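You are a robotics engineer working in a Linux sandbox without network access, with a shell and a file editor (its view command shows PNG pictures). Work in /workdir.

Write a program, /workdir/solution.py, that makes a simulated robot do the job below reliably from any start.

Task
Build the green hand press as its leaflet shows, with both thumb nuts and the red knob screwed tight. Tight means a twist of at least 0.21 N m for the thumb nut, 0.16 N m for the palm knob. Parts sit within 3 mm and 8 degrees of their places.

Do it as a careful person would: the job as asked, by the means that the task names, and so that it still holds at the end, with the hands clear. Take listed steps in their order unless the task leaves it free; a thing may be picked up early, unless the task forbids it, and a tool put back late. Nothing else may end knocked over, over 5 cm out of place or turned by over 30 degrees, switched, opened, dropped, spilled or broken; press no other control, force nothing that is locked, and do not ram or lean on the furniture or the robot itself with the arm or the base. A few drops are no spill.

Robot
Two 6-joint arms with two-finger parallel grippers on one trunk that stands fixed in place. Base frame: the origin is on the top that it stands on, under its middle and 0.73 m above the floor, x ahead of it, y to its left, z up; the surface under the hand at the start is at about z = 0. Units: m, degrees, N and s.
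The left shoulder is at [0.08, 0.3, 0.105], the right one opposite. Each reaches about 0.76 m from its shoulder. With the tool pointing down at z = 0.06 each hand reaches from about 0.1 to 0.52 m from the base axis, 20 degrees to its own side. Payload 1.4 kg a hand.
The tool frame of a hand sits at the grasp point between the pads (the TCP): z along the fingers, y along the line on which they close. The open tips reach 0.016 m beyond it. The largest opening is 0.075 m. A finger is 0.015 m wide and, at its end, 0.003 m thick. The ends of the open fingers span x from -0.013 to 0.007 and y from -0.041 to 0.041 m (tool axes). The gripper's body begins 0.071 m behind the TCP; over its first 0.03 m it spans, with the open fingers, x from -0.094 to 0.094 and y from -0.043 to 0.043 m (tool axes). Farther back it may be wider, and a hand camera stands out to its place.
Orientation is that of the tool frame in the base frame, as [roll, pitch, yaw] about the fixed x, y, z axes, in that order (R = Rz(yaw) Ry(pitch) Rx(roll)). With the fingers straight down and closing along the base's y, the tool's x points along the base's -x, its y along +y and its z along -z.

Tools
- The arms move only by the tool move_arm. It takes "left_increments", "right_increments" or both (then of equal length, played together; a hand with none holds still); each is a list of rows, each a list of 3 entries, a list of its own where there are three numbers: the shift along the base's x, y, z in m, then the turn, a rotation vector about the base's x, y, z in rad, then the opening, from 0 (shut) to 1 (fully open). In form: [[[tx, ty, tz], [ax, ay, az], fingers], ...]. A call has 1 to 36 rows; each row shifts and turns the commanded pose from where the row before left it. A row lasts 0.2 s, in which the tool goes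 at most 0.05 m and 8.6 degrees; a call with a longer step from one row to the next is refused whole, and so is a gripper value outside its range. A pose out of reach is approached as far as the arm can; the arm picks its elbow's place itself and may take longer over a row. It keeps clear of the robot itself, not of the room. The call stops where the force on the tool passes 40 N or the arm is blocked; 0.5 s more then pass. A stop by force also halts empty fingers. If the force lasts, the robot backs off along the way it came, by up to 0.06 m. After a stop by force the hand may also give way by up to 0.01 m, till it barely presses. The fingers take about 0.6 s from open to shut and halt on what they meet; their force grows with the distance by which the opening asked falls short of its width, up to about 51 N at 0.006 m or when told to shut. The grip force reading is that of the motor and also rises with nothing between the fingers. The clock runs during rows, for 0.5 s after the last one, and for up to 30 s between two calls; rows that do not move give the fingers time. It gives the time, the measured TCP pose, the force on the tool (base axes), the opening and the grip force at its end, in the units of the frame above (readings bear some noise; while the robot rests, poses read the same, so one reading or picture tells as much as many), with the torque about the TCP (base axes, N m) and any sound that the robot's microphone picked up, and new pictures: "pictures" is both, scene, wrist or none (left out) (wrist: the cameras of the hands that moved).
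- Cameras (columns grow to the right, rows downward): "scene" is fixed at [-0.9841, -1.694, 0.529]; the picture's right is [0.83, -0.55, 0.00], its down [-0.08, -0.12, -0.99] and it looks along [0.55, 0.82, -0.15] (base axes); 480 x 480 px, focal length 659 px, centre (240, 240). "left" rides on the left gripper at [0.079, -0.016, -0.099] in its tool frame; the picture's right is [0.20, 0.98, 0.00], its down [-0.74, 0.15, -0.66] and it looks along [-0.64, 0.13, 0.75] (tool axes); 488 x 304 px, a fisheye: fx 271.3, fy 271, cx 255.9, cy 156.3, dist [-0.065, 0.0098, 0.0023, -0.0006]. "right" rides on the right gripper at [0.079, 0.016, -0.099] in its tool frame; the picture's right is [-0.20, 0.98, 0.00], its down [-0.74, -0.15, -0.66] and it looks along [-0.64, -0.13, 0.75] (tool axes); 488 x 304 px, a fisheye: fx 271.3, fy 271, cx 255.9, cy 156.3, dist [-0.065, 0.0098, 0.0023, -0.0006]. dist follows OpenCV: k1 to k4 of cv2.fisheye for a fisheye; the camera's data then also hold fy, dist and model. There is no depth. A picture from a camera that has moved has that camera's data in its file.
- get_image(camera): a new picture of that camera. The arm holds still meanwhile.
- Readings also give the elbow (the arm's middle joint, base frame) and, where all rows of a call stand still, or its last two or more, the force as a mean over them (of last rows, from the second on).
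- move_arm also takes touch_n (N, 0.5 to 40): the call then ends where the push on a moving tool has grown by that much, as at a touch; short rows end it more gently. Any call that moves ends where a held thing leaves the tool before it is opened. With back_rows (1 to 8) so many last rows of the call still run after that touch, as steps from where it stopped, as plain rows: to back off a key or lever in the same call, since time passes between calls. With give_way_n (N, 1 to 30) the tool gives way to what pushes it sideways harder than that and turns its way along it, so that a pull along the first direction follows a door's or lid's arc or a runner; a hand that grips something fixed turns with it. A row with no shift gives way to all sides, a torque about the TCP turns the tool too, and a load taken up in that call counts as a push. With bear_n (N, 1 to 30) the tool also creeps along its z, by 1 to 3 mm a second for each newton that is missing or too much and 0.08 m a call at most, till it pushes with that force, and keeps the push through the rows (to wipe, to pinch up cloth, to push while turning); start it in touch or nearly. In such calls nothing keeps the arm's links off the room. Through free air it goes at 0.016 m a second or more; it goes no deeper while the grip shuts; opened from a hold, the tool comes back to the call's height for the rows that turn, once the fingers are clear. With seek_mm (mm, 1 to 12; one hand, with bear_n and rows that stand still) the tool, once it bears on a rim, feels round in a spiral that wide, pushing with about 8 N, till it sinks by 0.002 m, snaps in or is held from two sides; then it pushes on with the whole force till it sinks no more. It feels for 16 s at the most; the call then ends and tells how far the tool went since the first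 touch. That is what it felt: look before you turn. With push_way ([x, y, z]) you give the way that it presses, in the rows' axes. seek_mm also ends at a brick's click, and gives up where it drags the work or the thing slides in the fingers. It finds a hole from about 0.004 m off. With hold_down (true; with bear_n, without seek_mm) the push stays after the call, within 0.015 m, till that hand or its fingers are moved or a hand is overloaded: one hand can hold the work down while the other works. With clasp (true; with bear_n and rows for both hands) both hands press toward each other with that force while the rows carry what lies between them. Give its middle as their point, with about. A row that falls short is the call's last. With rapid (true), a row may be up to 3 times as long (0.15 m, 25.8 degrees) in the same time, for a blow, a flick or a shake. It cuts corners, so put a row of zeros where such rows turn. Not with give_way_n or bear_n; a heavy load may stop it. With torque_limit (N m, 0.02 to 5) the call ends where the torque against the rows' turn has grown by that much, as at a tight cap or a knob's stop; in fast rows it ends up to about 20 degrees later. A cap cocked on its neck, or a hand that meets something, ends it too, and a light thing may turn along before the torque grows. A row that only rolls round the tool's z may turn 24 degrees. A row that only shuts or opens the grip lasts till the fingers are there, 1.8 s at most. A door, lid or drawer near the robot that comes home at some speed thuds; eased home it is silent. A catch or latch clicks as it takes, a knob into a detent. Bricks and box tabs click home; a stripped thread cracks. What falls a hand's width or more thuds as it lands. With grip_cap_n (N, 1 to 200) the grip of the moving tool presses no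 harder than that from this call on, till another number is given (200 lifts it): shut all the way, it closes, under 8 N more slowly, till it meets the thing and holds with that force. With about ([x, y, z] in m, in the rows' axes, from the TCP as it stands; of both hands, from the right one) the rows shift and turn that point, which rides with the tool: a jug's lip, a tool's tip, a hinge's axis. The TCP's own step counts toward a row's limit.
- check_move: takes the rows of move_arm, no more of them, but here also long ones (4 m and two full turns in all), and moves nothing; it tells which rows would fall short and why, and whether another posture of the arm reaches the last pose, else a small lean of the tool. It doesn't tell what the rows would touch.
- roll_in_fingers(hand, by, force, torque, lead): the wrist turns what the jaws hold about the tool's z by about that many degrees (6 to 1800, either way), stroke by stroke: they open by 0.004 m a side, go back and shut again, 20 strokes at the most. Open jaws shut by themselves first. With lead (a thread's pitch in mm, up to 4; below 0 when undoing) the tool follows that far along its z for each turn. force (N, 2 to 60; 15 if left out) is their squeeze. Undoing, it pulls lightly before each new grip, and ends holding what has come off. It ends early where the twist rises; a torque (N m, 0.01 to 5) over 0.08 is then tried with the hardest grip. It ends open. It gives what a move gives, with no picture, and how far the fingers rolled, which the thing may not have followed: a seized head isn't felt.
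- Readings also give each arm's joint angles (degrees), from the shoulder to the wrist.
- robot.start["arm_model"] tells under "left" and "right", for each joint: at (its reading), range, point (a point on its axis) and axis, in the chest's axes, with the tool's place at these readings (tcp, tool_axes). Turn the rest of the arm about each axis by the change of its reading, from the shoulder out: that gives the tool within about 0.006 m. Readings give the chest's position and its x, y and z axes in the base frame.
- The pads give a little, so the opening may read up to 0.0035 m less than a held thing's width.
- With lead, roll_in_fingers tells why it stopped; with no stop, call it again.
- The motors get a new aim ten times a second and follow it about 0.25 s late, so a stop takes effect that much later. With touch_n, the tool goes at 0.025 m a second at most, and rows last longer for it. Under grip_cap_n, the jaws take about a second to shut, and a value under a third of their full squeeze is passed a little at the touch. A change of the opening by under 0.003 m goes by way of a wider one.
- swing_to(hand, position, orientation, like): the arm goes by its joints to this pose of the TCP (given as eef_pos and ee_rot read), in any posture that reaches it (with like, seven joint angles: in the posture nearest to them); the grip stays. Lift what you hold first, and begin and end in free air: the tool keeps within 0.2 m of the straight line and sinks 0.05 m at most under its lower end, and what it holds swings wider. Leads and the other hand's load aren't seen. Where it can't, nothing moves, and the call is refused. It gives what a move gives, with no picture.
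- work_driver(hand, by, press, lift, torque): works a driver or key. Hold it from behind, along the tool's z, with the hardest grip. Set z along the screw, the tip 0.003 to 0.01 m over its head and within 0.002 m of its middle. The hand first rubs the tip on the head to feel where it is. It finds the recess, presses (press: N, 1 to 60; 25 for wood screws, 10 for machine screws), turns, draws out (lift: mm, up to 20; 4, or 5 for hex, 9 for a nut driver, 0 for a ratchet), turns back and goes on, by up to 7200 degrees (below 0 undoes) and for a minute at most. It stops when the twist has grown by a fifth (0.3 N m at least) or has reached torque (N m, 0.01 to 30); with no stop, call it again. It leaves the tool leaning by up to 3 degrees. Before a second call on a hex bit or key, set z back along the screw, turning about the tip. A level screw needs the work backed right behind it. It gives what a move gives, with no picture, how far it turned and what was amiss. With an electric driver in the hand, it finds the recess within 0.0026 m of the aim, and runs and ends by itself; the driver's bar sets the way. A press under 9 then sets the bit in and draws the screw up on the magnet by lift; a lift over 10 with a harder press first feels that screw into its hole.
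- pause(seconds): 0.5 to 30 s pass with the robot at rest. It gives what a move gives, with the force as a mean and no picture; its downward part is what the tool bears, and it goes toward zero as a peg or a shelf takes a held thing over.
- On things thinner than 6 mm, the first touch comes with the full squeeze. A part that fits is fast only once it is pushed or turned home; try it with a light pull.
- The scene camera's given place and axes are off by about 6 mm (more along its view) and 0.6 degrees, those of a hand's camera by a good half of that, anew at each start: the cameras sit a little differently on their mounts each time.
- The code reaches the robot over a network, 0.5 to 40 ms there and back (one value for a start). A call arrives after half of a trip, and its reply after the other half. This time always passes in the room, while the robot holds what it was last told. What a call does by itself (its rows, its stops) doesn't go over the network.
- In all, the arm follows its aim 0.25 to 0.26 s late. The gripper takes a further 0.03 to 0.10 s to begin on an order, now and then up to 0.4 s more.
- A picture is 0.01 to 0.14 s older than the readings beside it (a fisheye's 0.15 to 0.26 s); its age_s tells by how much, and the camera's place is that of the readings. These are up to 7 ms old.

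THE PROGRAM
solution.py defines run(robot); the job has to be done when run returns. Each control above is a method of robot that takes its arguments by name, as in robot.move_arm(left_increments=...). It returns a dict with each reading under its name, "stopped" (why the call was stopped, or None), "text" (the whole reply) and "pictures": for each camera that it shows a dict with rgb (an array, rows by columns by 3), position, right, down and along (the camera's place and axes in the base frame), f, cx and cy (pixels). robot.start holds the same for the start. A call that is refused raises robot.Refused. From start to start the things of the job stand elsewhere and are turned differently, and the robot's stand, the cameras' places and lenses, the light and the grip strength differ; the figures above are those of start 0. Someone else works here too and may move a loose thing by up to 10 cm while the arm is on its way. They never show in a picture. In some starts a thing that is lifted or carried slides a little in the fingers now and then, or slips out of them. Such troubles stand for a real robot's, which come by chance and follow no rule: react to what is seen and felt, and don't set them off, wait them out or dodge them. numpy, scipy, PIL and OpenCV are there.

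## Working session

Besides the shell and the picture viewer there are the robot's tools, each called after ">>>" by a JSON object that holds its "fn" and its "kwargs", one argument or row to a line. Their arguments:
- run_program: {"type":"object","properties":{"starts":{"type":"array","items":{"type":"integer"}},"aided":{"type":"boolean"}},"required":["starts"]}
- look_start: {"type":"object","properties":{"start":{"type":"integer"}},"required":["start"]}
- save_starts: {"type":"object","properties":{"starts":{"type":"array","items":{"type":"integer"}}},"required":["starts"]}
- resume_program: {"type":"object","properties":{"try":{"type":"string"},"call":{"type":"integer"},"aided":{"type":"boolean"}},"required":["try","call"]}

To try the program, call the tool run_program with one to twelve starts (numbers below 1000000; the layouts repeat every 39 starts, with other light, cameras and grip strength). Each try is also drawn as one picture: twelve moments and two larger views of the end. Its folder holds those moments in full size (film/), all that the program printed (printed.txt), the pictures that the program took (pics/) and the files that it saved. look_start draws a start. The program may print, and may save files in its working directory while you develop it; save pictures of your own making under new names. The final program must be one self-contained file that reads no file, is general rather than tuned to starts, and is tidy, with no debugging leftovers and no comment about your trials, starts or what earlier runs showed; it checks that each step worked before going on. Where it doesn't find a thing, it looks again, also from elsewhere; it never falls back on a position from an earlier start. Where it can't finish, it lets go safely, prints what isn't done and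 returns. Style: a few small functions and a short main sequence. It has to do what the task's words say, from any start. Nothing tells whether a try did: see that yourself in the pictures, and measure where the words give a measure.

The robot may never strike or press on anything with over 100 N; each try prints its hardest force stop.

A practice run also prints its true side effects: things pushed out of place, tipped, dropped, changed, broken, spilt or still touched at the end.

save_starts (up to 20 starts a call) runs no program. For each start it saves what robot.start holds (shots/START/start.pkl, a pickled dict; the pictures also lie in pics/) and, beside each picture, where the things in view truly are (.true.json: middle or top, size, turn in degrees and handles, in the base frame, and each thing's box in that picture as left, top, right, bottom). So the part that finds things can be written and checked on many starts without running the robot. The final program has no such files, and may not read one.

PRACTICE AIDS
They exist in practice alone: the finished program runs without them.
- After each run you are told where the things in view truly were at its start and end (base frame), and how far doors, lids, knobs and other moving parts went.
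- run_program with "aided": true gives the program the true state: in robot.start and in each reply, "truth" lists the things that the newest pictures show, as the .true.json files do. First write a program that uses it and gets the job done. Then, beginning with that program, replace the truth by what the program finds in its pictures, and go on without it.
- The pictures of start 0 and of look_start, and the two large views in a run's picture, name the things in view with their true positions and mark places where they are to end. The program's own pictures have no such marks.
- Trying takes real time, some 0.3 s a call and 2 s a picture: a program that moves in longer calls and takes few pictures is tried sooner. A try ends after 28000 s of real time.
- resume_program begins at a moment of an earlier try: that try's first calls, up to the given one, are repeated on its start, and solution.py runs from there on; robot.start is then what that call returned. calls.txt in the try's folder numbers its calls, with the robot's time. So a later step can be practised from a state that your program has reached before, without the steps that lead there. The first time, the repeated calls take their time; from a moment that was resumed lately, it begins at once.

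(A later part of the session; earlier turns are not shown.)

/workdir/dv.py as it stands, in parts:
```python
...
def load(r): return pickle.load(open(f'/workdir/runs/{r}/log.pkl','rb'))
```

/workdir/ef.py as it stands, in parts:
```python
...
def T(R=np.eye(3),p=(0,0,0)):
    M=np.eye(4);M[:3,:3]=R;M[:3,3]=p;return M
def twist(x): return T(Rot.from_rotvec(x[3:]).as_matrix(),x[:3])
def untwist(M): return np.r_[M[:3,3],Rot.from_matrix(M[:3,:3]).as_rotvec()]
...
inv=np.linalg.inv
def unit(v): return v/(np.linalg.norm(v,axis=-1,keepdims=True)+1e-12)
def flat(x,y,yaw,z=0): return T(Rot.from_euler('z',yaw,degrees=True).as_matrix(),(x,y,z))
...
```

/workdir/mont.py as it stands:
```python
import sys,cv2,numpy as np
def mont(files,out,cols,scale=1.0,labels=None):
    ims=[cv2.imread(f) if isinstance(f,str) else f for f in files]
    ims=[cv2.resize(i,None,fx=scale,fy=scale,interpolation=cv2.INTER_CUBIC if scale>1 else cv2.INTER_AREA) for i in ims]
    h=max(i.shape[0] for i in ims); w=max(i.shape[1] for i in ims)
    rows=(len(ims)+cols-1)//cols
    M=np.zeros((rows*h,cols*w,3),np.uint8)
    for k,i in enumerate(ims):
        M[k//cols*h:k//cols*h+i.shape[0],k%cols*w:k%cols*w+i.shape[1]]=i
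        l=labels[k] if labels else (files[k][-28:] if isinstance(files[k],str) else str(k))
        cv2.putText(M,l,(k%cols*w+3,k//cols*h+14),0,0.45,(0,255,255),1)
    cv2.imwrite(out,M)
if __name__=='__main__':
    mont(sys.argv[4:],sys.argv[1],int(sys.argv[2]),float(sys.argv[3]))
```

```bash
cd /workdir && export OMP_NUM_THREADS=1 && cat > cal2.py <<'EOF'
import pickle,sys,numpy as np
from ef import *
from scipy.optimize import least_squares
np.set_printoptions(precision=2,suppress=True,linewidth=200)
IDX=[0,1,3,4,5,6]
def chain(m,q):
    """returns tool T (mm), joint points, axes"""
    R=np.eye(3);t=np.array([0,0,105.]);P=[];A=[];Rs=[]
    for k,i in enumerate(IDX):
        a=unit(np.array(m['axis'][i]));p=np.array(m['point'][i])*1000
        P.append(t+R@p);A.append(R@a)
        Ri=Rot.from_rotvec(a*np.radians(q[k]-m['at'][i])).as_matrix()
        t=t+R@(p-Ri@p);R=R@Ri
    return T(R@np.array(m['tool_axes']).T,t+R@np.array(m['tcp'])*1000),np.array(P),np.array(A)
if __name__=='__main__':
  for r in ['0','39','78']:
    am,C=pickle.load(open(f'tmp/cal_007_start{r}.pkl','rb'));m=am['left']
    if r=='0':print(m)
    print([round(float(c['q']),2) for c in C])
    e=np.array([untwist(inv(c['tool'])@chain(m,c['j'][IDX])[0]) for c in C]);e[:,3:]*=57.3
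    print('fk vs read',e.mean(0),e.std(0))
    X=np.array([untwist(inv(c['tool'])@c['cam']) for c in C]);print('cam in tool',X.mean(0),X.std(0))
    for c in C:
        B=c['cam']@c['M'];print(c['j'][IDX],B[:3,3],Rot.from_matrix(B[:3,:3]).as_euler('xyz',degrees=True),round(c['q'],2))
EOF
python3 cal2.py
```

```text
{'at': [0.25, 24.86, 0.0, 72.99, 81.76, 89.4, 0.72], 'range': [[-148.0, 173.0], [-88.0, 118.0], [0.0, 0.0], [2.0, 175.0], [-88.0, 88.0], [2.0, 178.0], [-118.0, 118.0]], 'point': [[0.06, 0.3, -0.0409], [0.08, 0.2999, 0.0], [0.08, 0.2999, 0.0], [0.191, 0.2994, 0.2396], [0.4419, 0.2983, 0.2656], [0.4819, 0.2981, 0.1919], [0.4426, 0.298, 0.1563]], 'axis': [[0.0, 0.0, -1.0], [0.0044, 1.0, 0.0], [0.0, 0.0, 0.0], [0.0044, 1.0, 0.0], [0.0044, 1.0, 0.0], [1.0, -0.0044, 0.0069], [-0.0069, 0.0105, 0.9999]], 'slides': [False, False, False, False, False, False, False], 'tcp': [0.3995, 0.2962, 0.025], 'tool_axes': [[-0.9999, -0.0082, -0.0068], [-0.0081, 0.9999, -0.0106], [0.0069, -0.0105, -0.9999]]}
[0.74, 0.75, 0.82, 0.83, 0.8, 0.84, 0.79, 0.75, 0.7, 0.7, 0.77, 0.79, 0.75, 0.74, 0.71, 0.71, 0.68, 0.75, 0.7, 0.75, 0.68, 0.72, 0.73, 0.79, 0.84, 0.84, 0.82, 0.61, 0.72, 0.75, 0.73, 0.78, 0.79]
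fk vs read [-0.07 -0.01 -0.04  0.01 -0.01  0.  ] [0.16 0.19 0.21 0.05 0.05 0.04]
cam in tool [ 79.15 -16.67 -99.05  -0.6   -0.49   1.3 ] [0.29 0.2  0.14 0.   0.   0.  ]
[17.7 12.9 84.4 82.5 89.7 17.3] [343.9  196.39  -4.44] [ 2.96 -1.87 90.84] 0.74
[20.4 13.5 83.6 82.7 89.8  0.9] [344.3  195.72  -4.22] [ 2.61 -1.78 90.2 ] 0.75
[ 22.6  16.3  80.1  83.3  89.7 -26.6] [343.58 195.61  -2.17] [ 2.65 -2.11 90.38] 0.82
[ 26.5  11.5  86.2  82.5  89.7 -62.9] [343.3  197.1   -3.37] [ 2.27 -2.08 90.26] 0.83
[ 27.4   6.7  91.9  81.7  89.8 -92. ] [342.79 198.35  -4.26] [ 2.08 -1.9  90.28] 0.8
[ 26.3  11.2  86.6  82.   89.7 -64.7] [343.06 198.31  -3.29] [ 2.34 -2.18 91.06] 0.84
[ 22.8  16.3  80.2  83.3  89.8 -28. ] [343.11 197.25  -1.98] [ 2.64 -2.21 91.04] 0.79
[20.4 13.9 83.4 83.1 89.8 -0.4] [344.06 197.9   -4.11] [ 2.77 -1.77 90.94] 0.75
[17.5 13.4 84.1 82.8 89.8 16.8] [344.94 196.52  -4.06] [ 2.84 -1.81 91.14] 0.7
[13.6 12.9 84.7 82.8 89.8 42.9] [344.35 196.17  -4.48] [ 3.12 -1.49 90.94] 0.7
[10.9 10.4 87.7 82.2 89.9 70.3] [343.57 196.54  -5.09] [ 3.31 -1.38 90.96] 0.77
[10.9  6.3 92.3 81.7 89.9 95.1] [343.13 196.86  -5.78] [ 3.02 -1.33 90.66] 0.79
[13.6 12.6 84.9 82.4 89.9 44.3] [342.97 195.08  -4.8 ] [ 3.23 -1.57 90.29] 0.75
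[17.4 12.8 84.5 82.4 89.8 18.1] [344.38 194.6   -4.91] [ 2.86 -1.86 90.42] 0.74
[ 8.7 10.9 87.1 82.3 90.   9.3] [343.71 193.02  -6.01] [ 3.09 -1.36 90.4 ] 0.71
[17.2 12.8 84.  82.8 89.8 16.8] [344.08 195.67  -5.2 ] [ 2.82 -1.74 90.91] 0.71
[27.  18.2 77.4 84.1 89.6 26.5] [344.93 198.69  -1.8 ] [ 2.65 -2.14 90.89] 0.68
[17.4 13.  84.3 83.1 89.8 18. ] [345.13 195.63  -4.49] [ 2.74 -1.76 90.51] 0.75
[20.3  2.7 96.2 81.5 89.7 19.9] [344.7  196.43  -6.06] [ 2.99 -1.7  90.48] 0.7
[17.7 12.8 84.7 82.2 89.8 18.2] [344.5  196.79  -5.02] [ 2.96 -1.83 90.83] 0.75
[21.6 15.1 79.9 87.2 97.1 21. ] [344.91 198.76  -4.05] [ 2.62 -2.28 90.65] 0.68
[13.8 11.4 84.5 82.6 82.9 14.3] [343.31 193.35  -5.45] [ 3.06 -1.14 90.56] 0.72
[17.5 12.3 84.8 82.5 89.6 16.9] [344.44 196.16  -5.22] [ 2.87 -1.99 90.66] 0.73
[20.1 -0.1 94.2 67.5 96.3 18.5] [347.48 195.71  -5.53] [ 2.4  -1.45 91.04] 0.79
[  9.8   4.1  92.   79.2  65.8 -78.7] [337.3  192.04  -5.25] [ 3.57 -1.48 90.65] 0.84
[ 20.7   6.   90.1  75.   66.  -67.9] [338.9  195.51  -3.17] [ 3.13 -1.82 91.06] 0.84
[ 22.2  20.5  70.9  82.5  75.6 -67.6] [339.34 194.76  -1.32] [ 3.06 -0.59 90.57] 0.82
[ 16.8  -2.8  90.9  69.3  79.9 -22. ] [343.3  195.49  -6.45] [ 3.47 -1.91 89.62] 0.61
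[  7.6 -16.9 112.1  74.5  87.5 -13. ] [343.26 195.35 -11.94] [ 3.34 -1.57 91.13] 0.72
[43.4  1.1 96.7 79.1 99.2 72.5] [350.88 205.61  -1.78] [ 2.08 -2.41 90.96] 0.75
[ 42.2   2.7 108.4  66.1  99.3  72.3] [354.03 201.21  -3.04] [ 1.34 -2.08 90.89] 0.73
[ 27.4 -16.8 124.2  55.1  99.6  26.6] [350.48 197.39  -9.08] [ 2.38 -1.59 90.85] 0.78
[21.6  0.3 98.4 80.9 90.6 22.2] [342.47 198.77  -7.03] [ 3.09 -1.85 90.73] 0.79
[0.71, 0.71, 0.73, 0.77, 0.78, 0.82, 0.74, 0.74, 0.7, 0.71, 0.8, 0.76, 0.7, 0.73, 0.71, 0.7, 0.69, 0.72, 0.72, 0.69, 0.69, 0.72, 0.71, 0.7, 0.75, 0.71, 0.82, 0.7, 0.75, 0.6, 0.67, 0.75, 0.7]
fk vs read [ 0.05  0.1   0.08 -0.02 -0.   -0.  ] [0.16 0.23 0.18 0.04 0.04 0.05]
cam in tool [ 79.01 -16.02 -98.93  -0.6   -0.49   1.3 ] [0.42 0.31 0.16 0.   0.   0.  ]
[17.4 13.6 83.8 82.4 89.8 17. ] [339.46 196.04   3.13] [ 2.55 -1.71 90.2 ] 0.71
[20.2 13.7 83.5 82.6 89.9  0.8] [340.17 198.19   3.54] [ 2.63 -1.65 89.63] 0.71
[ 22.6  16.6  79.9  83.4  89.8 -26.9] [340.18 200.47   5.51] [ 2.65 -1.9  89.7 ] 0.73
[ 26.7  11.8  86.2  82.4  89.8 -62.8] [343.12 203.47   3.53] [ 2.44 -1.89 89.68] 0.77
[ 27.4   6.5  92.2  81.6  89.8 -92. ] [345.62 204.85   3.5 ] [ 2.26 -2.34 89.59] 0.78
[ 26.4  11.6  85.9  82.4  89.7 -64.4] [342.94 205.12   3.53] [ 2.68 -2.02 90.5 ] 0.82
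[ 22.8  16.4  80.   83.3  89.8 -28. ] [340.32 202.05   5.14] [ 2.71 -1.93 90.46] 0.74
[20.4 13.4 84.4 82.5 89.8  0. ] [341.26 199.5    3.88] [ 2.39 -1.57 90.38] 0.74
[17.6 13.4 84.1 82.5 89.8 16.8] [340.53 197.7    3.73] [ 2.45 -1.63 90.46] 0.7
[13.8 12.6 84.9 82.5 89.9 43.2] [340.91 194.62   3.51] [ 2.66 -1.51 90.34] 0.71
[11.1 10.9 87.  82.4 89.9 70.6] [342.41 193.22   2.56] [ 2.88 -1.51 90.39] 0.8
[10.7  6.3 92.6 81.5 89.9 95.1] [344.42 193.6    1.52] [ 2.69 -1.5  90.33] 0.76
[13.8 12.8 84.7 82.4 89.9 44.4] [339.87 193.55   3.05] [ 2.75 -1.56 89.53] 0.7
[17.3 13.3 84.  82.6 89.8 18. ] [339.73 195.43   3.47] [ 2.49 -1.58 89.66] 0.73
[ 9.1 10.7 87.1 82.4 90.   9.6] [338.13 193.8    1.52] [ 2.89 -1.25 89.8 ] 0.71
[17.6 13.5 83.9 82.6 89.8 17. ] [340.3  196.49   3.08] [ 2.55 -1.7  90.24] 0.7
[26.4 18.3 78.  83.5 89.7 25.8] [340.98 198.36   6.23] [ 2.32 -1.96 90.14] 0.69
[17.1 13.5 84.2 82.9 89.9 17.6] [341.09 196.42   3.52] [ 2.33 -1.69 89.96] 0.72
[20.1  2.9 96.2 81.5 89.8 19.5] [340.82 196.52   1.54] [ 2.58 -1.52 89.83] 0.72
[17.2 13.2 84.3 82.3 89.9 17.6] [340.11 197.32   3.26] [ 2.58 -1.74 90.19] 0.69
[21.1 15.8 79.2 87.5 96.9 20.8] [340.69 198.21   4.09] [ 2.28 -2.15 90.17] 0.69
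[14.  11.7 84.2 82.6 83.  14.3] [339.17 195.12   3.01] [ 2.73 -1.08 90.1 ] 0.72
[17.7 13.1 84.1 82.6 89.5 17. ] [339.96 196.99   2.97] [ 2.51 -1.89 90.05] 0.71
[19.9  0.2 93.7 67.8 96.3 18.6] [340.73 196.62  -0.25] [ 2.12 -1.57 90.32] 0.7
[  9.6   4.1  91.5  79.5  65.8 -78.7] [336.89 201.67  -1.3 ] [ 3.56 -1.42 89.91] 0.75
[ 20.6   6.   89.5  75.4  66.  -67.7] [340.47 203.95  -0.21] [ 2.97 -1.76 90.22] 0.71
[ 22.   21.   69.8  83.   75.7 -67.4] [339.62 204.59   6.03] [ 2.7  -2.1  90.02] 0.82
[ 17.   -3.1  91.   69.1  80.2 -21.6] [337.88 200.76  -3.28] [ 2.8  -1.89 90.5 ] 0.7
[  7.5 -16.8 112.3  74.4  87.5 -12.9] [337.28 197.65  -5.32] [ 3.11 -1.4  90.36] 0.75
[43.5  1.3 96.6 78.9 99.1 72.7] [348.13 202.26   4.79] [ 1.45 -2.21 90.29] 0.6
[ 42.2   2.8 108.3  66.   99.1  72.3] [350.16 198.47   4.17] [ 1.16 -2.4  90.26] 0.67
[ 27.4 -16.8 123.9  55.6  99.6  26.5] [343.76 197.05  -3.74] [ 2.27 -1.82 90.3 ] 0.75
[21.4  0.1 98.8 80.6 90.6 21.8] [338.65 197.34   0.72] [ 2.97 -1.81 89.85] 0.7
[0.77, 0.77, 0.78, 0.84, 0.82, 0.8, 0.81, 0.76, 0.74, 0.71, 0.77, 0.86, 0.72, 0.74, 0.78, 0.74, 0.71, 0.74, 0.75, 0.73, 0.73, 0.75, 0.75, 0.78, 0.75, 0.78, 0.85, 0.66, 0.77, 0.71, 0.71, 0.78, 0.77]
fk vs read [-0.04 -0.    0.02  0.01 -0.01 -0.  ] [0.21 0.18 0.23 0.04 0.04 0.05]
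cam in tool [ 78.84 -16.62 -99.01  -0.6   -0.49   1.3 ] [0.24 0.27 0.17 0.   0.   0.  ]
[17.8 12.5 85.3 81.7 89.9 17.4] [344.73 196.67  -2.26] [ 3.08 -1.54 90.52] 0.77
[20.1 13.2 84.4 82.3 89.8  0.7] [344.67 195.67  -2.  ] [ 3.07 -1.38 89.83] 0.77
[ 22.6  16.6  79.6  83.6  89.8 -26.7] [343.06 196.27   0.38] [ 3.28 -2.   89.92] 0.78
[ 26.2  11.9  85.9  82.7  89.7 -63. ] [343.24 196.93   0.  ] [ 2.83 -2.43 89.92] 0.84
[ 27.1   6.7  92.   81.8  89.7 -92.4] [342.51 198.17  -1.5 ] [ 2.64 -2.49 89.79] 0.82
[ 26.3  11.1  86.5  82.   89.7 -64.6] [343.41 198.65  -1.09] [ 2.88 -2.35 90.73] 0.8
[ 22.8  16.6  79.8  83.4  89.8 -28. ] [343.42 197.71   0.47] [ 3.29 -2.23 90.85] 0.81
[20.4 13.4 84.2 82.6 89.9 -0.1] [345.78 197.69  -1.47] [ 2.89 -1.62 90.69] 0.76
[17.6 13.2 84.4 82.6 89.8 16.9] [345.28 196.79  -1.83] [ 3.01 -1.4  90.83] 0.74
[13.8 12.8 84.7 82.6 89.9 43.3] [344.13 197.19  -1.76] [ 3.15 -1.18 90.8 ] 0.71
[11.2 10.4 87.7 82.1 89.9 70.4] [343.65 197.56  -2.4 ] [ 3.02 -0.98 90.73] 0.77
[11.1  6.  92.6 81.5 90.  95.4] [342.56 196.79  -2.92] [ 2.75 -1.44 90.42] 0.86
[13.8 12.4 85.1 82.3 89.9 44.3] [343.09 195.85  -2.02] [ 3.27 -1.1  89.88] 0.72
[17.4 12.9 84.4 82.5 89.8 17.9] [344.27 195.7   -2.28] [ 3.02 -1.46 90.07] 0.74
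[ 8.9 10.7 87.7 82.2 90.   9.3] [343.82 193.68  -3.17] [ 3.29 -1.02 90.09] 0.78
[17.3 13.3 83.9 82.7 89.8 16.7] [344.41 196.34  -2.24] [ 3.2  -1.49 90.6 ] 0.74
[26.7 18.3 77.5 84.  89.7 26. ] [345.42 199.56   0.55] [ 2.98 -1.8  90.52] 0.71
[17.4 13.5 84.2 83.  89.8 17.8] [345.37 196.22  -1.64] [ 2.99 -1.41 90.17] 0.74
[20.3  2.8 96.1 81.7 89.8 19.7] [344.67 197.14  -3.94] [ 3.17 -1.47 90.23] 0.75
[17.7 12.9 84.6 82.4 89.8 18. ] [344.9  197.4   -2.31] [ 3.17 -1.5  90.48] 0.73
[21.4 15.1 79.8 87.3 96.9 20.8] [344.7  199.29  -1.31] [ 2.97 -2.01 90.31] 0.73
[13.9 11.1 84.9 82.2 83.  14.3] [343.72 194.21  -2.7 ] [ 3.15 -0.9  90.36] 0.75
[17.6 12.6 84.7 82.3 89.6 17.1] [345.01 197.01  -2.4 ] [ 3.   -1.66 90.36] 0.75
[20.1  0.2 93.7 67.8 96.4 18.6] [346.56 196.61  -2.86] [ 2.7  -1.34 90.68] 0.78
[  9.8   4.   91.9  79.2  65.9 -78.5] [337.67 193.8   -2.68] [ 3.94 -1.8  90.16] 0.75
[ 20.9   6.1  89.8  75.1  66.2 -67.7] [339.97 196.32  -0.52] [ 3.39 -2.13 90.65] 0.78
[ 22.3  20.3  71.6  81.8  75.5 -67.5] [339.65 197.04   3.44] [ 3.18 -2.33 90.25] 0.85
[ 16.8  -2.7  91.   69.1  79.9 -21.6] [341.65 196.55  -3.81] [ 3.79 -1.59 89.86] 0.66
[  7.  -17.  112.6  74.2  87.2 -13.4] [342.66 195.78 -10.07] [ 3.79 -1.52 90.89] 0.77
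[43.8  1.1 96.8 78.9 99.  73. ] [350.58 205.67  -0.5 ] [ 1.97 -2.04 90.86] 0.71
[ 42.4   2.5 108.4  66.   99.1  72.7] [354.34 202.07  -1.19] [ 1.52 -2.06 90.66] 0.71
[ 27.6 -16.6 124.   55.3  99.9  26.7] [350.08 197.69  -6.93] [ 2.67 -1.48 90.47] 0.78
[21.7  0.5 98.2 81.1 90.7 22.2] [341.5  199.79  -5.12] [ 3.76 -1.61 90.31] 0.77
```

```bash
cd /workdir && export OMP_NUM_THREADS=1 && cat > cal3.py <<'EOF'
from cal2 import *
def grav(m,q):
    Tl,P,A=chain(m,q)
    # rough masses at link mid points
    pts=[(P[1]+P[2])/2,(P[2]+P[3])/2,(P[3]+P[4])/2,(P[4]+P[5])/2,ap(Tl,np.array([-30,0,-90.]))];ms=[1.5,1.0,.45,.4,.75];first=[1,2,3,4,5]
    tau=np.zeros(6)
    for j in range(6):
        for p,mm,f in zip(pts,ms,first):
            if f>=j: tau[j]+=A[j]@np.cross((p-P[j])/1000,[0,0,-9.81*mm])
    return tau
def run(r,use,verbose=False):
    am,C=pickle.load(open(f'tmp/cal_007_start{r}.pkl','rb'));m=am['left']
    Q=np.array([c['j'][IDX] for c in C]);dq=np.diff(np.vstack([Q[:1],Q]),axis=0)
    G=np.array([grav(m,q) for q in Q])
    bl=np.zeros_like(Q)
    for i in range(1,len(Q)): bl[i]=np.clip(bl[i-1]+dq[i]/0.5,-1,1)
    def model(x,i):
        c=C[i];q=Q[i];d=x[:6].copy()
        if 'g' in use: d+=x[15:21]*G[i]
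        if 'b' in use: d+=x[21:27]*bl[i]
        if 's' in use: d+=x[27:33]*(q-Q.mean(0))/57.3
        E=chain(m,q+d)[0]@inv(chain(m,q)[0])
        cam=E@c['cam']@twist(x[6:12]*[1,1,1,1/57.3,1/57.3,1/57.3])
        B=flat(345+x[12],195+x[13],90+x[14])
        if 't' in use: B=B@twist(np.r_[0,0,x[33],x[34]/57.3,x[35]/57.3,0])
        return untwist(inv(c['M'])@inv(cam)@B)
    sig=np.r_[[3]*6,[3]*3,[.5]*3,[100]*3,[1]*6,[1]*6,[2]*6,5,2,2]
    def f(x):
        e=np.array([model(x,i) for i in range(len(C))]);return np.r_[(e*[2,2,2,57.3*5,57.3*5,57.3*5]).ravel(),x/sig]
    o=least_squares(f,np.zeros(36),loss='soft_l1');x=o.x
    e=np.array([model(x,i) for i in range(len(C))])*[1,1,1,57.3,57.3,57.3]
    print(r,use,'rms',e.std(0),'mad',1.48*np.median(abs(e),0),'\n   off',x[:6],'cam',x[6:12],'base',x[12:15],'\n   g',x[15:21],'b',x[21:27],'s',x[27:33],'t',x[33:])
    if verbose:print(np.c_[e,bl,G])
for r in ['0','39','78']:
    for use in ['','g','gb','gbt','gbts']: run(r,use,use=='gbt' and r=='0')
EOF
python3 cal3.py
```

```text
0  rms [0.88 0.89 0.61 0.19 0.33 0.34] mad [0.88 0.43 0.59 0.2  0.19 0.35] 
   off [-0.01 -0.45  0.77 -3.45 -0.88 -1.02] cam [ 1.31  2.18 -5.8  -0.14 -0.02 -0.06] base [14.65 -7.99 -0.25] 
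   g [0. 0. 0. 0. 0. 0.] b [0. 0. 0. 0. 0. 0.] s [0. 0. 0. 0. 0. 0.] t [0. 0. 0.]
0 g rms [0.88 0.85 0.57 0.19 0.32 0.34] mad [0.8  0.53 0.53 0.17 0.19 0.35] 
   off [-0.01 -0.94 -1.47 -3.12 -0.89 -1.08] cam [ 1.28  1.17 -4.51 -0.08 -0.01 -0.05] base [14.44 -7.91 -0.31] 
   g [-0.    0.06  0.37  0.12  0.2  -0.02] b [0. 0. 0. 0. 0. 0.] s [0. 0. 0. 0. 0. 0.] t [0. 0. 0.]
0 gb rms [0.74 0.71 0.54 0.17 0.33 0.31] mad [0.65 0.57 0.47 0.18 0.15 0.19] 
   off [-0.01 -0.61 -2.07 -2.76 -0.85 -0.91] cam [ 1.24  0.21 -3.57 -0.11 -0.   -0.06] base [15.13 -8.33 -0.18] 
   g [0.   0.04 0.37 0.   0.16 0.02] b [-0.1   0.    0.01 -0.08 -0.16 -0.16] s [0. 0. 0. 0. 0. 0.] t [0. 0. 0.]
0 gbt rms [0.65 0.61 0.47 0.16 0.3  0.34] mad [0.7  0.52 0.49 0.11 0.12 0.22] 
   off [-0.03  0.14 -1.37 -2.89 -1.46 -1.03] cam [ 1.57  0.01 -3.49 -0.1  -0.04 -0.12] base [ 13.67 -11.19  -0.31] 
   g [-0.    0.02  0.24  0.09  0.41  0.  ] b [-0.09 -0.03  0.   -0.07 -0.13 -0.15] s [ 0. -0. -0.  0. -0.  0.] t [-3.31  0.69  0.51]
[[-0.45 -0.35  0.12 -0.03  0.1  -0.2   0.    0.    0.    0.    0.    0.    0.    7.17  5.24  0.07  0.03 -0.  ]
 [ 0.31  0.41  0.19  0.24 -0.16  0.2   1.    1.   -1.    0.4   0.2  -1.    0.    7.25  5.23  0.07  0.   -0.  ]
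 [ 0.29  0.51 -0.8   0.06  0.06  0.01  1.    1.   -1.    1.    0.   -1.    0.    7.67  5.23  0.08 -0.04 -0.  ]
 [ 0.04 -0.07  0.18  0.01 -0.01  0.13  1.   -1.    1.   -0.6   0.   -1.    0.    7.01  5.28  0.11 -0.09 -0.  ]
 [ 0.03 -0.32  0.15  0.07 -0.17  0.11  1.   -1.    1.   -1.    0.2  -1.    0.    6.35  5.33  0.16 -0.1  -0.  ]
 [-0.2  -0.15 -0.26 -0.    0.05 -0.17 -1.    1.   -1.   -0.4   0.    1.    0.    6.98  5.29  0.13 -0.09  0.  ]
 [-0.4  -0.2  -0.87  0.04  0.12 -0.16 -1.    1.   -1.    1.    0.2   1.    0.    7.67  5.23  0.08 -0.05 -0.  ]
 [-1.09 -0.11  0.56  0.01 -0.18 -0.06 -1.   -1.    1.    0.6   0.2   1.    0.    7.3   5.21  0.05  0.   -0.  ]
 [-0.14  0.39 -0.08  0.06  0.02 -0.27 -1.   -1.    1.    0.    0.2   1.    0.    7.23  5.22  0.06  0.03 -0.  ]
 [ 0.03  0.04 -0.18 -0.05 -0.06 -0.06 -1.   -1.    1.    0.    0.2   1.    0.    7.18  5.24  0.08  0.07  0.  ]
 [ 0.01 -0.69 -0.39 -0.24  0.01 -0.08 -1.   -1.    1.   -1.    0.4   1.    0.    6.86  5.29  0.12  0.1   0.  ]
 [ 0.69 -0.5  -0.67  0.02  0.04  0.21 -1.   -1.    1.   -1.    0.4   1.    0.    6.29  5.34  0.17  0.1   0.  ]
 [ 0.58 -0.53 -0.22 -0.07  0.01  0.1   1.    1.   -1.    0.4   0.4  -1.    0.    7.15  5.26  0.09  0.07 -0.  ]
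 [ 1.12  0.56  0.27  0.14  0.08 -0.03  1.    1.   -1.    0.4   0.2  -1.    0.    7.16  5.24  0.08  0.03 -0.  ]
 [ 1.25  0.38  0.16  0.14 -0.12  0.18 -1.   -1.    1.    0.2   0.6  -1.    0.    6.86  5.22  0.05  0.02  0.  ]
 [-0.06  0.71  0.59  0.23 -0.06 -0.21  1.    1.   -1.    1.    0.2   1.    0.    7.16  5.24  0.08  0.03 -0.  ]
 [-0.76  0.27  0.05 -0.    0.05 -0.19  1.    1.   -1.    1.   -0.2   1.    0.    7.93  5.22  0.08  0.05 -0.  ]
 [ 0.88  0.16  0.17  0.1   0.01  0.05 -1.   -1.    1.   -1.    0.2  -1.    0.    7.17  5.22  0.06  0.03 -0.  ]
 [ 0.56 -0.5  -0.48 -0.22 -0.12  0.21  1.   -1.    1.   -1.    0.    1.    0.    5.64  5.23  0.06  0.04 -0.  ]
 [-0.03  0.26  0.51  0.02  0.02 -0.25 -1.    1.   -1.    0.4   0.2  -1.    0.    7.16  5.24  0.08  0.03 -0.  ]
 [-0.44  0.18  0.35  0.08  0.2  -0.02  1.    1.   -1.    1.    1.    1.    0.    7.4   5.14  0.01 -0.04  0.01]
 [ 1.02 -0.07  0.67  0.05 -0.3   0.04 -1.   -1.    1.   -1.   -1.   -1.    0.    6.97  5.25  0.11  0.1  -0.01]
 [-0.22 -0.19  0.53 -0.01  0.14  0.04  1.    0.8   1.   -1.    1.    1.    0.    7.09  5.24  0.08  0.03 -0.  ]
 [-0.1   1.16 -0.13  0.2   0.    0.12  1.   -1.    1.   -1.    1.    1.    0.    5.68  5.7   0.58 -0.04 -0.  ]
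 [-0.35 -0.5  -0.64 -0.12  0.17 -0.02 -1.    1.   -1.    1.   -1.   -1.    0.    6.05  5.43  0.28  0.17 -0.  ]
 [-1.57 -0.32 -0.88 -0.1   0.08 -0.25  1.    1.   -1.   -1.   -0.6   1.    0.    6.43  5.52  0.37  0.17 -0.  ]
 [ 0.62  0.11  0.33 -0.22 -1.44  0.34  1.    1.   -1.    1.    1.    1.    0.    8.41  5.37  0.3   0.06  0.  ]
 [-0.76  1.1  -0.16 -0.45  0.65  1.76 -1.   -1.    1.   -1.    1.    1.    0.    5.27  5.69  0.69  0.07 -0.  ]
 [-0.47 -0.18 -0.29  0.01  0.26  0.02 -1.   -1.    1.    1.    1.    1.    0.    2.97  5.49  0.35  0.   -0.  ]
 [-0.58  0.05 -0.46 -0.4   0.01 -0.17  1.    1.   -1.    1.    1.    1.    0.    5.56  5.39  0.22 -0.   -0.  ]
 [ 0.89  1.23  0.76  0.29 -0.2   0.03 -1.    1.    1.   -1.    1.    0.6   0.    5.78  5.37  0.21 -0.01  0.  ]
 [ 0.71 -0.53  0.73 -0.06 -0.2   0.2  -1.   -1.    1.   -1.    1.   -1.    0.    3.24  5.74  0.56 -0.06  0.  ]
 [-0.6  -2.07 -0.14 -0.15  0.01 -0.15 -1.    1.   -1.    1.   -1.   -1.    0.    5.3   5.26  0.08  0.03  0.  ]]
0 gbts rms [0.61 0.49 0.46 0.16 0.31 0.35] mad [0.56 0.48 0.47 0.16 0.11 0.17] 
   off [-0.03  0.03  0.04 -2.83 -1.45 -1.05] cam [ 1.57  1.28 -4.66 -0.08 -0.06 -0.14] base [ 12.34 -10.62  -0.33] 
   g [-0.   -0.02  0.05 -0.39  0.43  0.01] b [-0.11 -0.02  0.02 -0.06 -0.18 -0.17] s [ 0.38 -0.06 -0.61 -1.54  0.47  0.05] t [-1.17  0.64  0.54]
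39  rms [0.82 0.8  0.56 0.19 0.18 0.27] mad [0.8  0.35 0.62 0.16 0.13 0.24] 
   off [-0.01 -0.15  0.47 -3.39 -1.04 -0.19] cam [ 0.52  1.88  3.46 -0.    0.22  0.14] base [15.99 -7.52 -0.03] 
   g [0. 0. 0. 0. 0. 0.] b [0. 0. 0. 0. 0. 0.] s [0. 0. 0. 0. 0. 0.] t [0. 0. 0.]
39 g rms [0.76 0.76 0.51 0.17 0.19 0.27] mad [0.84 0.56 0.59 0.17 0.13 0.22] 
   off [-0.01 -0.87 -0.21 -3.3  -1.07 -0.3 ] cam [0.4  1.38 4.14 0.03 0.24 0.18] base [15.09 -7.36 -0.14] 
   g [-0.    0.07  0.15  0.26  0.02 -0.04] b [0. 0. 0. 0. 0. 0.] s [0. 0. 0. 0. 0. 0.] t [0. 0. 0.]
39 gb rms [0.56 0.68 0.47 0.15 0.17 0.13] mad [0.43 0.76 0.52 0.11 0.14 0.16] 
   off [-0.01 -0.79 -0.4  -3.01 -1.03 -0.35] cam [0.3  0.65 5.07 0.01 0.22 0.16] base [15.3  -7.51 -0.27] 
   g [ 0.    0.07  0.12  0.23 -0.19  0.01] b [-0.1  -0.01 -0.   -0.07 -0.19 -0.19] s [0. 0. 0. 0. 0. 0.] t [0. 0. 0.]
39 gbt rms [0.51 0.56 0.44 0.14 0.14 0.14] mad [0.47 0.58 0.41 0.14 0.13 0.17] 
   off [-0.02 -0.02 -0.03 -3.17 -1.51 -0.48] cam [ 0.51 -0.01  5.5   0.    0.2   0.12] base [14.57 -9.94 -0.41] 
   g [0.   0.05 0.04 0.36 0.05 0.01] b [-0.09 -0.04 -0.01 -0.07 -0.18 -0.19] s [-0.  0. -0. -0.  0.  0.] t [-3.85  0.58  0.37]
39 gbts rms [0.47 0.53 0.43 0.13 0.14 0.14] mad [0.41 0.48 0.4  0.11 0.1  0.14] 
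   off [-0.02 -0.17  0.39 -2.97 -1.5  -0.46] cam [0.52 0.96 4.46 0.09 0.18 0.11] base [13.43 -9.44 -0.4 ] 
   g [-0.    0.02 -0.02 -0.03  0.78  0.01] b [-0.1  -0.04 -0.01 -0.07 -0.19 -0.19] s [ 0.3   0.35 -0.12 -0.84  0.8   0.01] t [-1.21  0.52  0.4 ]
78  rms [0.9  0.97 0.65 0.21 0.19 0.34] mad [1.13 0.58 0.73 0.18 0.15 0.42] 
   off [-0.01 -0.43  0.75 -3.54 -0.93 -0.66] cam [-0.09 -0.81 -4.44 -0.4   0.22  0.23] base [15.14 -8.01 -0.24] 
   g [0. 0. 0. 0. 0. 0.] b [0. 0. 0. 0. 0. 0.] s [0. 0. 0. 0. 0. 0.] t [0. 0. 0.]
78 g rms [0.87 0.94 0.49 0.2  0.2  0.34] mad [1.11 0.58 0.44 0.17 0.18 0.41] 
   off [-0.01 -1.26 -2.43 -3.39 -0.96 -0.74] cam [-0.2  -1.14 -3.82 -0.35  0.23  0.26] base [14.78 -7.99 -0.33] 
   g [ 0.    0.1   0.59 -0.13 -0.15  0.02] b [0. 0. 0. 0. 0. 0.] s [0. 0. 0. 0. 0. 0.] t [0. 0. 0.]
78 gb rms [0.73 0.8  0.45 0.16 0.19 0.24] mad [0.56 0.61 0.68 0.16 0.15 0.17] 
   off [-0.01 -1.19 -2.86 -3.   -0.96 -0.64] cam [-0.13 -2.29 -2.57 -0.37  0.24  0.24] base [15.03 -8.08 -0.26] 
   g [-0.    0.1   0.59 -0.18  0.03  0.07] b [-0.12 -0.    0.01 -0.07 -0.17 -0.2 ] s [0. 0. 0. 0. 0. 0.] t [0. 0. 0.]
78 gbt rms [0.65 0.75 0.42 0.16 0.13 0.25] mad [0.55 0.56 0.55 0.15 0.1  0.18] 
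   off [-0.02 -0.22 -2.13 -3.48 -1.37 -0.7 ] cam [ 0.02 -3.3  -1.82 -0.37  0.22  0.21] base [ 13.71 -10.03  -0.34] 
   g [0.   0.09 0.51 0.   0.46 0.07] b [-0.11 -0.03  0.02 -0.07 -0.16 -0.2 ] s [ 0. -0.  0. -0.  0.  0.] t [-7.08  0.84  0.21]
78 gbts rms [0.61 0.66 0.42 0.14 0.13 0.25] mad [0.44 0.47 0.54 0.15 0.11 0.17] 
   off [-0.02 -0.71 -1.07 -3.13 -1.4  -0.66] cam [ 0.06 -1.22 -3.87 -0.28  0.19  0.2 ] base [12.5  -9.7  -0.32] 
   g [-0.    0.09  0.32 -0.76  1.09  0.07] b [-0.12 -0.03  0.02 -0.05 -0.17 -0.21] s [ 0.31 -0.37 -0.49 -1.74  0.89  0.01] t [-2.26  0.74  0.3 ]
```

```bash
cd /workdir
cat lay.py far.py; ls shots/0 shots/0/pics; python3 -c "
import json
d=json.load(open('shots/0/pics/000_scene.true.json'));print(json.dumps(d)[:3000])"; ls tmp | head -80
```

```text
import json,glob,cv2,numpy as np
from mont import mont
ims=[]
allp={}
for s in range(39):
    th={}
    for c in ['scene','left','right']:
        for t in json.load(open(f'shots/{s}/pics/000_{c}.true.json'))['things']:
            th[(t['name'],tuple(t['centre']))]=t
    im=np.full((330,480,3),255,np.uint8)
    P=lambda x,y:(int((0.75-y)*400),int((0.78-x)*400))
    cv2.circle(im,P(0.06,0.3),14,(0,0,0),1);cv2.circle(im,P(0,0),14,(0,0,0),1);cv2.circle(im,P(0.06,-0.3),14,(0,0,0),1)
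    for r in (0.2,0.3,0.4,0.5): cv2.circle(im,P(0.06,0.3),int(r*400),(220,220,220),1)
    col={'brass die':(0,160,200),'press ram':(120,120,120),'press bridge':(0,160,0),'return spring':(255,0,0),'stop collar':(0,220,255),'thumb nut':(0,0,0),'palm knob':(0,0,255)}
    for t in th.values():
        allp.setdefault(t['name'],[]).append(t['centre']+[t['yaw'],t['tilt']]+t['size'])
        a=np.radians(t['yaw']);u=np.array([np.cos(a),np.sin(a)]);v=np.array([-u[1],u[0]]);c=np.array(t['centre'][:2])
        pts=np.array([P(*(c+u*i*t['size'][0]/2+v*j*t['size'][1]/2)) for i,j in[(1,1),(1,-1),(-1,-1),(-1,1)]])
        if t['name'] in col: cv2.fillPoly(im,[pts],col[t['name']])
        else: cv2.polylines(im,[pts],True,(200,0,200),1)
    ims.append(im)
mont(ims[:20],'tmp/l1.png',4);mont(ims[20:],'tmp/l2.png',4)
np.set_printoptions(precision=3,suppress=True,linewidth=200)
for n,v in allp.items():
    v=np.array(v);r=np.hypot(v[:,0]-0.06,v[:,1]-0.3);print(n,len(v),v.min(0),v.max(0),'r',r.min().round(3),r.max().round(3))
import json,numpy as np
for s in range(39):
    th={}
    for c in ['scene','left','right']:
        for t in json.load(open(f'shots/{s}/pics/000_{c}.true.json'))['things']:
            th[(t['name'],tuple(t['centre']))]=t
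    o=[];n=0
    for t in th.values():
        if t['name'] in ('brass die','press ram','press bridge','return spring','stop collar','thumb nut','palm knob'):
            n+=1
            x,y,_=t['centre'];r=np.hypot(x-.06,y-.3);rr=np.hypot(x-.06,y+.3)
            if r>0.455 or r<0.125:o.append(f"{t['name'].split()[1]}({x:.2f},{y:.2f}) r={r:.2f}/{rr:.2f}")
    print(s,n,o)
shots/0:
pics
start.pkl

shots/0/pics:
000_left.json
000_left.png
000_left.true.json
000_right.json
000_right.png
000_right.true.json
000_scene.json
000_scene.png
000_scene.true.json
{"time_s": 0.0, "things": [{"name": "brass die", "centre": [0.153, 0.435, 0.008], "size": [0.068, 0.036, 0.016], "yaw": 164.0, "tilt": 0, "foot_top_z": [0.0, 0.016], "box": [182, 287, 188, 293]}, {"name": "press ram", "centre": [0.458, 0.271, 0.045], "size": [0.14, 0.032, 0.089], "yaw": -135.0, "tilt": 0, "foot_top_z": [0.0, 0.089], "box": [263, 267, 276, 291]}, {"name": "press bridge", "centre": [0.276, 0.117, 0.006], "size": [0.14, 0.028, 0.012], "yaw": 113.0, "tilt": 0, "foot_top_z": [0.0, 0.012], "box": [235, 298, 266, 307]}, {"name": "return spring", "centre": [0.346, 0.337, 0.025], "size": [0.019, 0.019, 0.05], "yaw": -163.0, "tilt": 0, "foot_top_z": [0.0, 0.05], "box": [233, 277, 238, 291]}, {"name": "stop collar", "centre": [0.358, 0.431, 0.006], "size": [0.024, 0.024, 0.012], "yaw": -30.0, "tilt": 0, "foot_top_z": [0.0, 0.012]}, {"name": "return spring", "centre": [0.234, 0.295, 0.025], "size": [0.019, 0.019, 0.05], "yaw": -34.0, "tilt": 0, "foot_top_z": [0.0, 0.05], "box": [213, 283, 219, 297]}, {"name": "stop collar", "centre": [0.169, 0.057, 0.006], "size": [0.024, 0.024, 0.012], "yaw": -99.0, "tilt": 0, "foot_top_z": [0.0, 0.012], "box": [234, 308, 241, 313]}, {"name": "thumb nut", "centre": [0.4, -0.001, 0.007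], "size": [0.028, 0.028, 0.014], "yaw": 97.0, "tilt": 0, "foot_top_z": [0.0, 0.014]}, {"name": "thumb nut", "centre": [0.182, 0.202, 0.007], "size": [0.028, 0.028, 0.014], "yaw": 47.0, "tilt": 0, "foot_top_z": [0.0, 0.014], "box": [213, 298, 221, 304]}, {"name": "palm knob", "centre": [0.334, -0.071, 0.015], "size": [0.04, 0.04, 0.029], "yaw": 162.0, "tilt": 0, "foot_top_z": [0.0, 0.029], "box": [298, 303, 308, 314]}, {"name": "separator drum", "centre": [0.455, -0.254, 0.031], "size": [0.144, 0.08, 0.062], "yaw": -86.0, "tilt": 0, "foot_top_z": [0.0, 0.062], "box": [348, 295, 373, 320]}, {"name": "orange rotor", "centre": [0.273, -0.262, 0.013], "size": [0.064, 0.064, 0.026], "yaw": -70.0, "tilt": 0, "foot_top_z": [0.0, 0.026], "box": [315, 319, 337, 331]}, {"name": "rotor nut", "centre": [0.243, -0.357, 0.007], "size": [0.025, 0.025, 0.014], "yaw": 90.0, "tilt": 0, "foot_top_z": [0.0, 0.014], "box": [336, 332, 345, 338]}, {"name": "catch cup", "centre": [0.468, -0.482, 0.028], "size": [0.055, 0.055, 0.055], "yaw": 90.0, "tilt": 0, "foot_top_z": [0.0, 0.055], "box": [420, 314, 440, 337]}, {"name": "hand press leaflet", "centre": [0.632, 0.188, 0.133], "size": [0.42, 0.193, 0.265], "yaw": -90.0, "tilt": 0, "foot_top_z": [0.0, 0.265], "box": [271, 216, 377, 302]}, {"name": "gate rest", "centre": [0.238, -0.452, 0.007], "size": [0.04, 0.036, 0.014], "yaw": 0.0, "tilt": 0, "foot_top_z": [0.0, 0.014], "box": [353, 339, 373, 349]}]}
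Ms.pkl
Ms2.pkl
Ms3.pkl
cal_007_start0.pkl
cal_007_start39.pkl
cal_007_start78.pkl
l1.png
l2.png
m1.png
m2.png
```

```bash
cd /workdir && python3 far.py; python3 lay.py
```

```text
0 10 ['knob(0.33,-0.07) r=0.46/0.36']
1 10 ['die(0.28,-0.11) r=0.47/0.29']
2 10 ['bridge(0.41,-0.00) r=0.46/0.46', 'nut(0.36,-0.12) r=0.52/0.35']
3 10 ['bridge(0.47,0.01) r=0.50/0.51', 'knob(0.29,-0.12) r=0.48/0.30']
4 10 ['spring(0.16,0.30) r=0.10/0.60']
5 10 ['ram(0.53,0.39) r=0.48/0.84', 'collar(0.44,0.02) r=0.47/0.49', 'nut(0.37,-0.21) r=0.59/0.32']
6 10 ['spring(0.47,0.76) r=0.62/1.14']
7 10 ['ram(0.15,0.36) r=0.11/0.67', 'bridge(0.44,-0.06) r=0.53/0.45']
8 10 ['collar(0.14,0.24) r=0.10/0.55', 'knob(0.29,-0.13) r=0.49/0.29']
9 9 []
10 10 ['spring(0.17,0.26) r=0.12/0.58']
11 10 ['nut(0.45,-0.03) r=0.51/0.48']
12 10 ['bridge(0.34,-0.11) r=0.50/0.34', 'spring(0.41,-0.02) r=0.47/0.45', 'knob(0.17,0.26) r=0.12/0.57']
13 10 ['nut(0.50,-0.15) r=0.63/0.47']
14 10 ['die(0.40,-0.10) r=0.52/0.40', 'nut(0.48,0.03) r=0.50/0.53']
15 10 ['bridge(0.44,0.02) r=0.47/0.50', 'collar(0.15,0.23) r=0.12/0.54']
16 10 []
17 10 []
18 10 ['spring(0.17,0.26) r=0.11/0.57']
19 10 ['die(0.27,-0.13) r=0.48/0.27', 'collar(0.16,0.23) r=0.12/0.54', 'nut(0.37,-0.06) r=0.47/0.39', 'nut(0.46,-0.10) r=0.57/0.45']
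20 10 ['die(0.15,0.21) r=0.12/0.52', 'bridge(0.43,-0.17) r=0.60/0.39']
21 10 ['collar(0.59,0.40) r=0.54/0.87']
22 10 ['bridge(0.43,-0.03) r=0.49/0.45', 'collar(0.14,0.25) r=0.09/0.56']
23 10 ['die(0.34,-0.08) r=0.47/0.36', 'bridge(0.43,-0.09) r=0.53/0.43']
24 8 []
25 10 ['bridge(0.39,-0.02) r=0.46/0.43']
26 10 []
27 10 ['nut(0.37,-0.06) r=0.47/0.39']
28 10 []
29 10 ['bridge(0.33,-0.14) r=0.51/0.31']
30 9 ['bridge(0.41,-0.06) r=0.50/0.42', 'knob(0.31,-0.09) r=0.46/0.33']
31 10 ['bridge(0.39,-0.06) r=0.49/0.41', 'nut(0.15,0.23) r=0.11/0.54']
32 10 []
33 10 ['bridge(0.41,-0.08) r=0.52/0.42']
34 8 ['ram(0.45,0.56) r=0.47/0.94']
35 10 ['bridge(0.43,0.02) r=0.46/0.49']
36 10 ['die(0.48,-0.02) r=0.53/0.51']
37 10 ['nut(0.50,-0.02) r=0.54/0.52', 'knob(0.43,0.03) r=0.46/0.50']
38 10 ['die(0.43,0.04) r=0.46/0.50', 'bridge(0.29,-0.17) r=0.52/0.27', 'spring(0.43,-0.07) r=0.53/0.44']
brass die 38 [   0.085   -0.131    0.008 -171.       0.       0.068    0.036    0.016] [  0.481   0.586   0.008 179.      0.      0.068   0.036   0.016] r 0.124 0.529
press ram 39 [   0.152    0.21     0.045 -180.       0.       0.14     0.032    0.089] [  0.531   0.556   0.045 164.      0.      0.14    0.032   0.089] r 0.113 0.48
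press bridge 39 [   0.163   -0.168    0.006 -173.       0.       0.14     0.028    0.012] [  0.476   0.461   0.006 176.      0.      0.14    0.028   0.012] r 0.171 0.597
return spring 77 [   0.123   -0.068    0.025 -180.       0.       0.019    0.019    0.05 ] [  0.475   0.761   0.025 159.      0.      0.019   0.019   0.05 ] r 0.101 0.619
stop collar 75 [   0.093   -0.035    0.006 -180.       0.       0.024    0.024    0.012] [  0.59    0.592   0.006 179.      0.      0.024   0.024   0.012] r 0.093 0.538
thumb nut 78 [   0.134   -0.206    0.007 -159.       0.       0.028    0.028    0.014] [  0.5     0.459   0.007 173.      0.      0.028   0.028   0.014] r 0.115 0.627
palm knob 38 [   0.127   -0.127    0.015 -171.       0.       0.04     0.04     0.029] [  0.46    0.376   0.015 177.      0.      0.04    0.04    0.029] r 0.116 0.486
separator drum 39 [  0.405  -0.304   0.031 -86.      0.      0.144   0.08    0.062] [  0.455   0.046   0.031 -86.      0.      0.144   0.08    0.062] r 0.47 0.722
orange rotor 36 [  0.223  -0.312   0.013 -70.      0.      0.064   0.064   0.026] [  0.273  -0.062   0.013 -70.      0.      0.064   0.064   0.026] r 0.42 0.648
rotor nut 38 [ 0.193 -0.407  0.007 90.     0.     0.025  0.025  0.014] [ 0.243 -0.157  0.007 90.     0.     0.025  0.025  0.014] r 0.492 0.73
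catch cup 39 [ 0.418 -0.532  0.028 90.     0.     0.055  0.055  0.055] [ 0.468 -0.182  0.028 90.     0.     0.055  0.055  0.055] r 0.631 0.927
hand press leaflet 33 [  0.557   0.112   0.133 -97.      0.      0.42    0.193   0.265] [  0.635   0.398   0.133 -85.      0.      0.42    0.193   0.265] r 0.498 0.594
gate rest 31 [ 0.188 -0.502  0.007  0.     0.     0.04   0.036  0.014] [ 0.238 -0.152  0.007  0.     0.     0.04   0.036  0.014] r 0.486 0.822
spring separator leaflet 16 [  0.582  -0.472   0.133 -90.      0.      0.42    0.193   0.265] [  0.632  -0.122   0.133 -90.      0.      0.42    0.193   0.265] r 0.711 0.961
feed hopper 8 [ 0.398 -0.487  0.023 90.     0.     0.056  0.056  0.046] [ 0.398 -0.287  0.023 90.     0.     0.056  0.056  0.046] r 0.677 0.857
```

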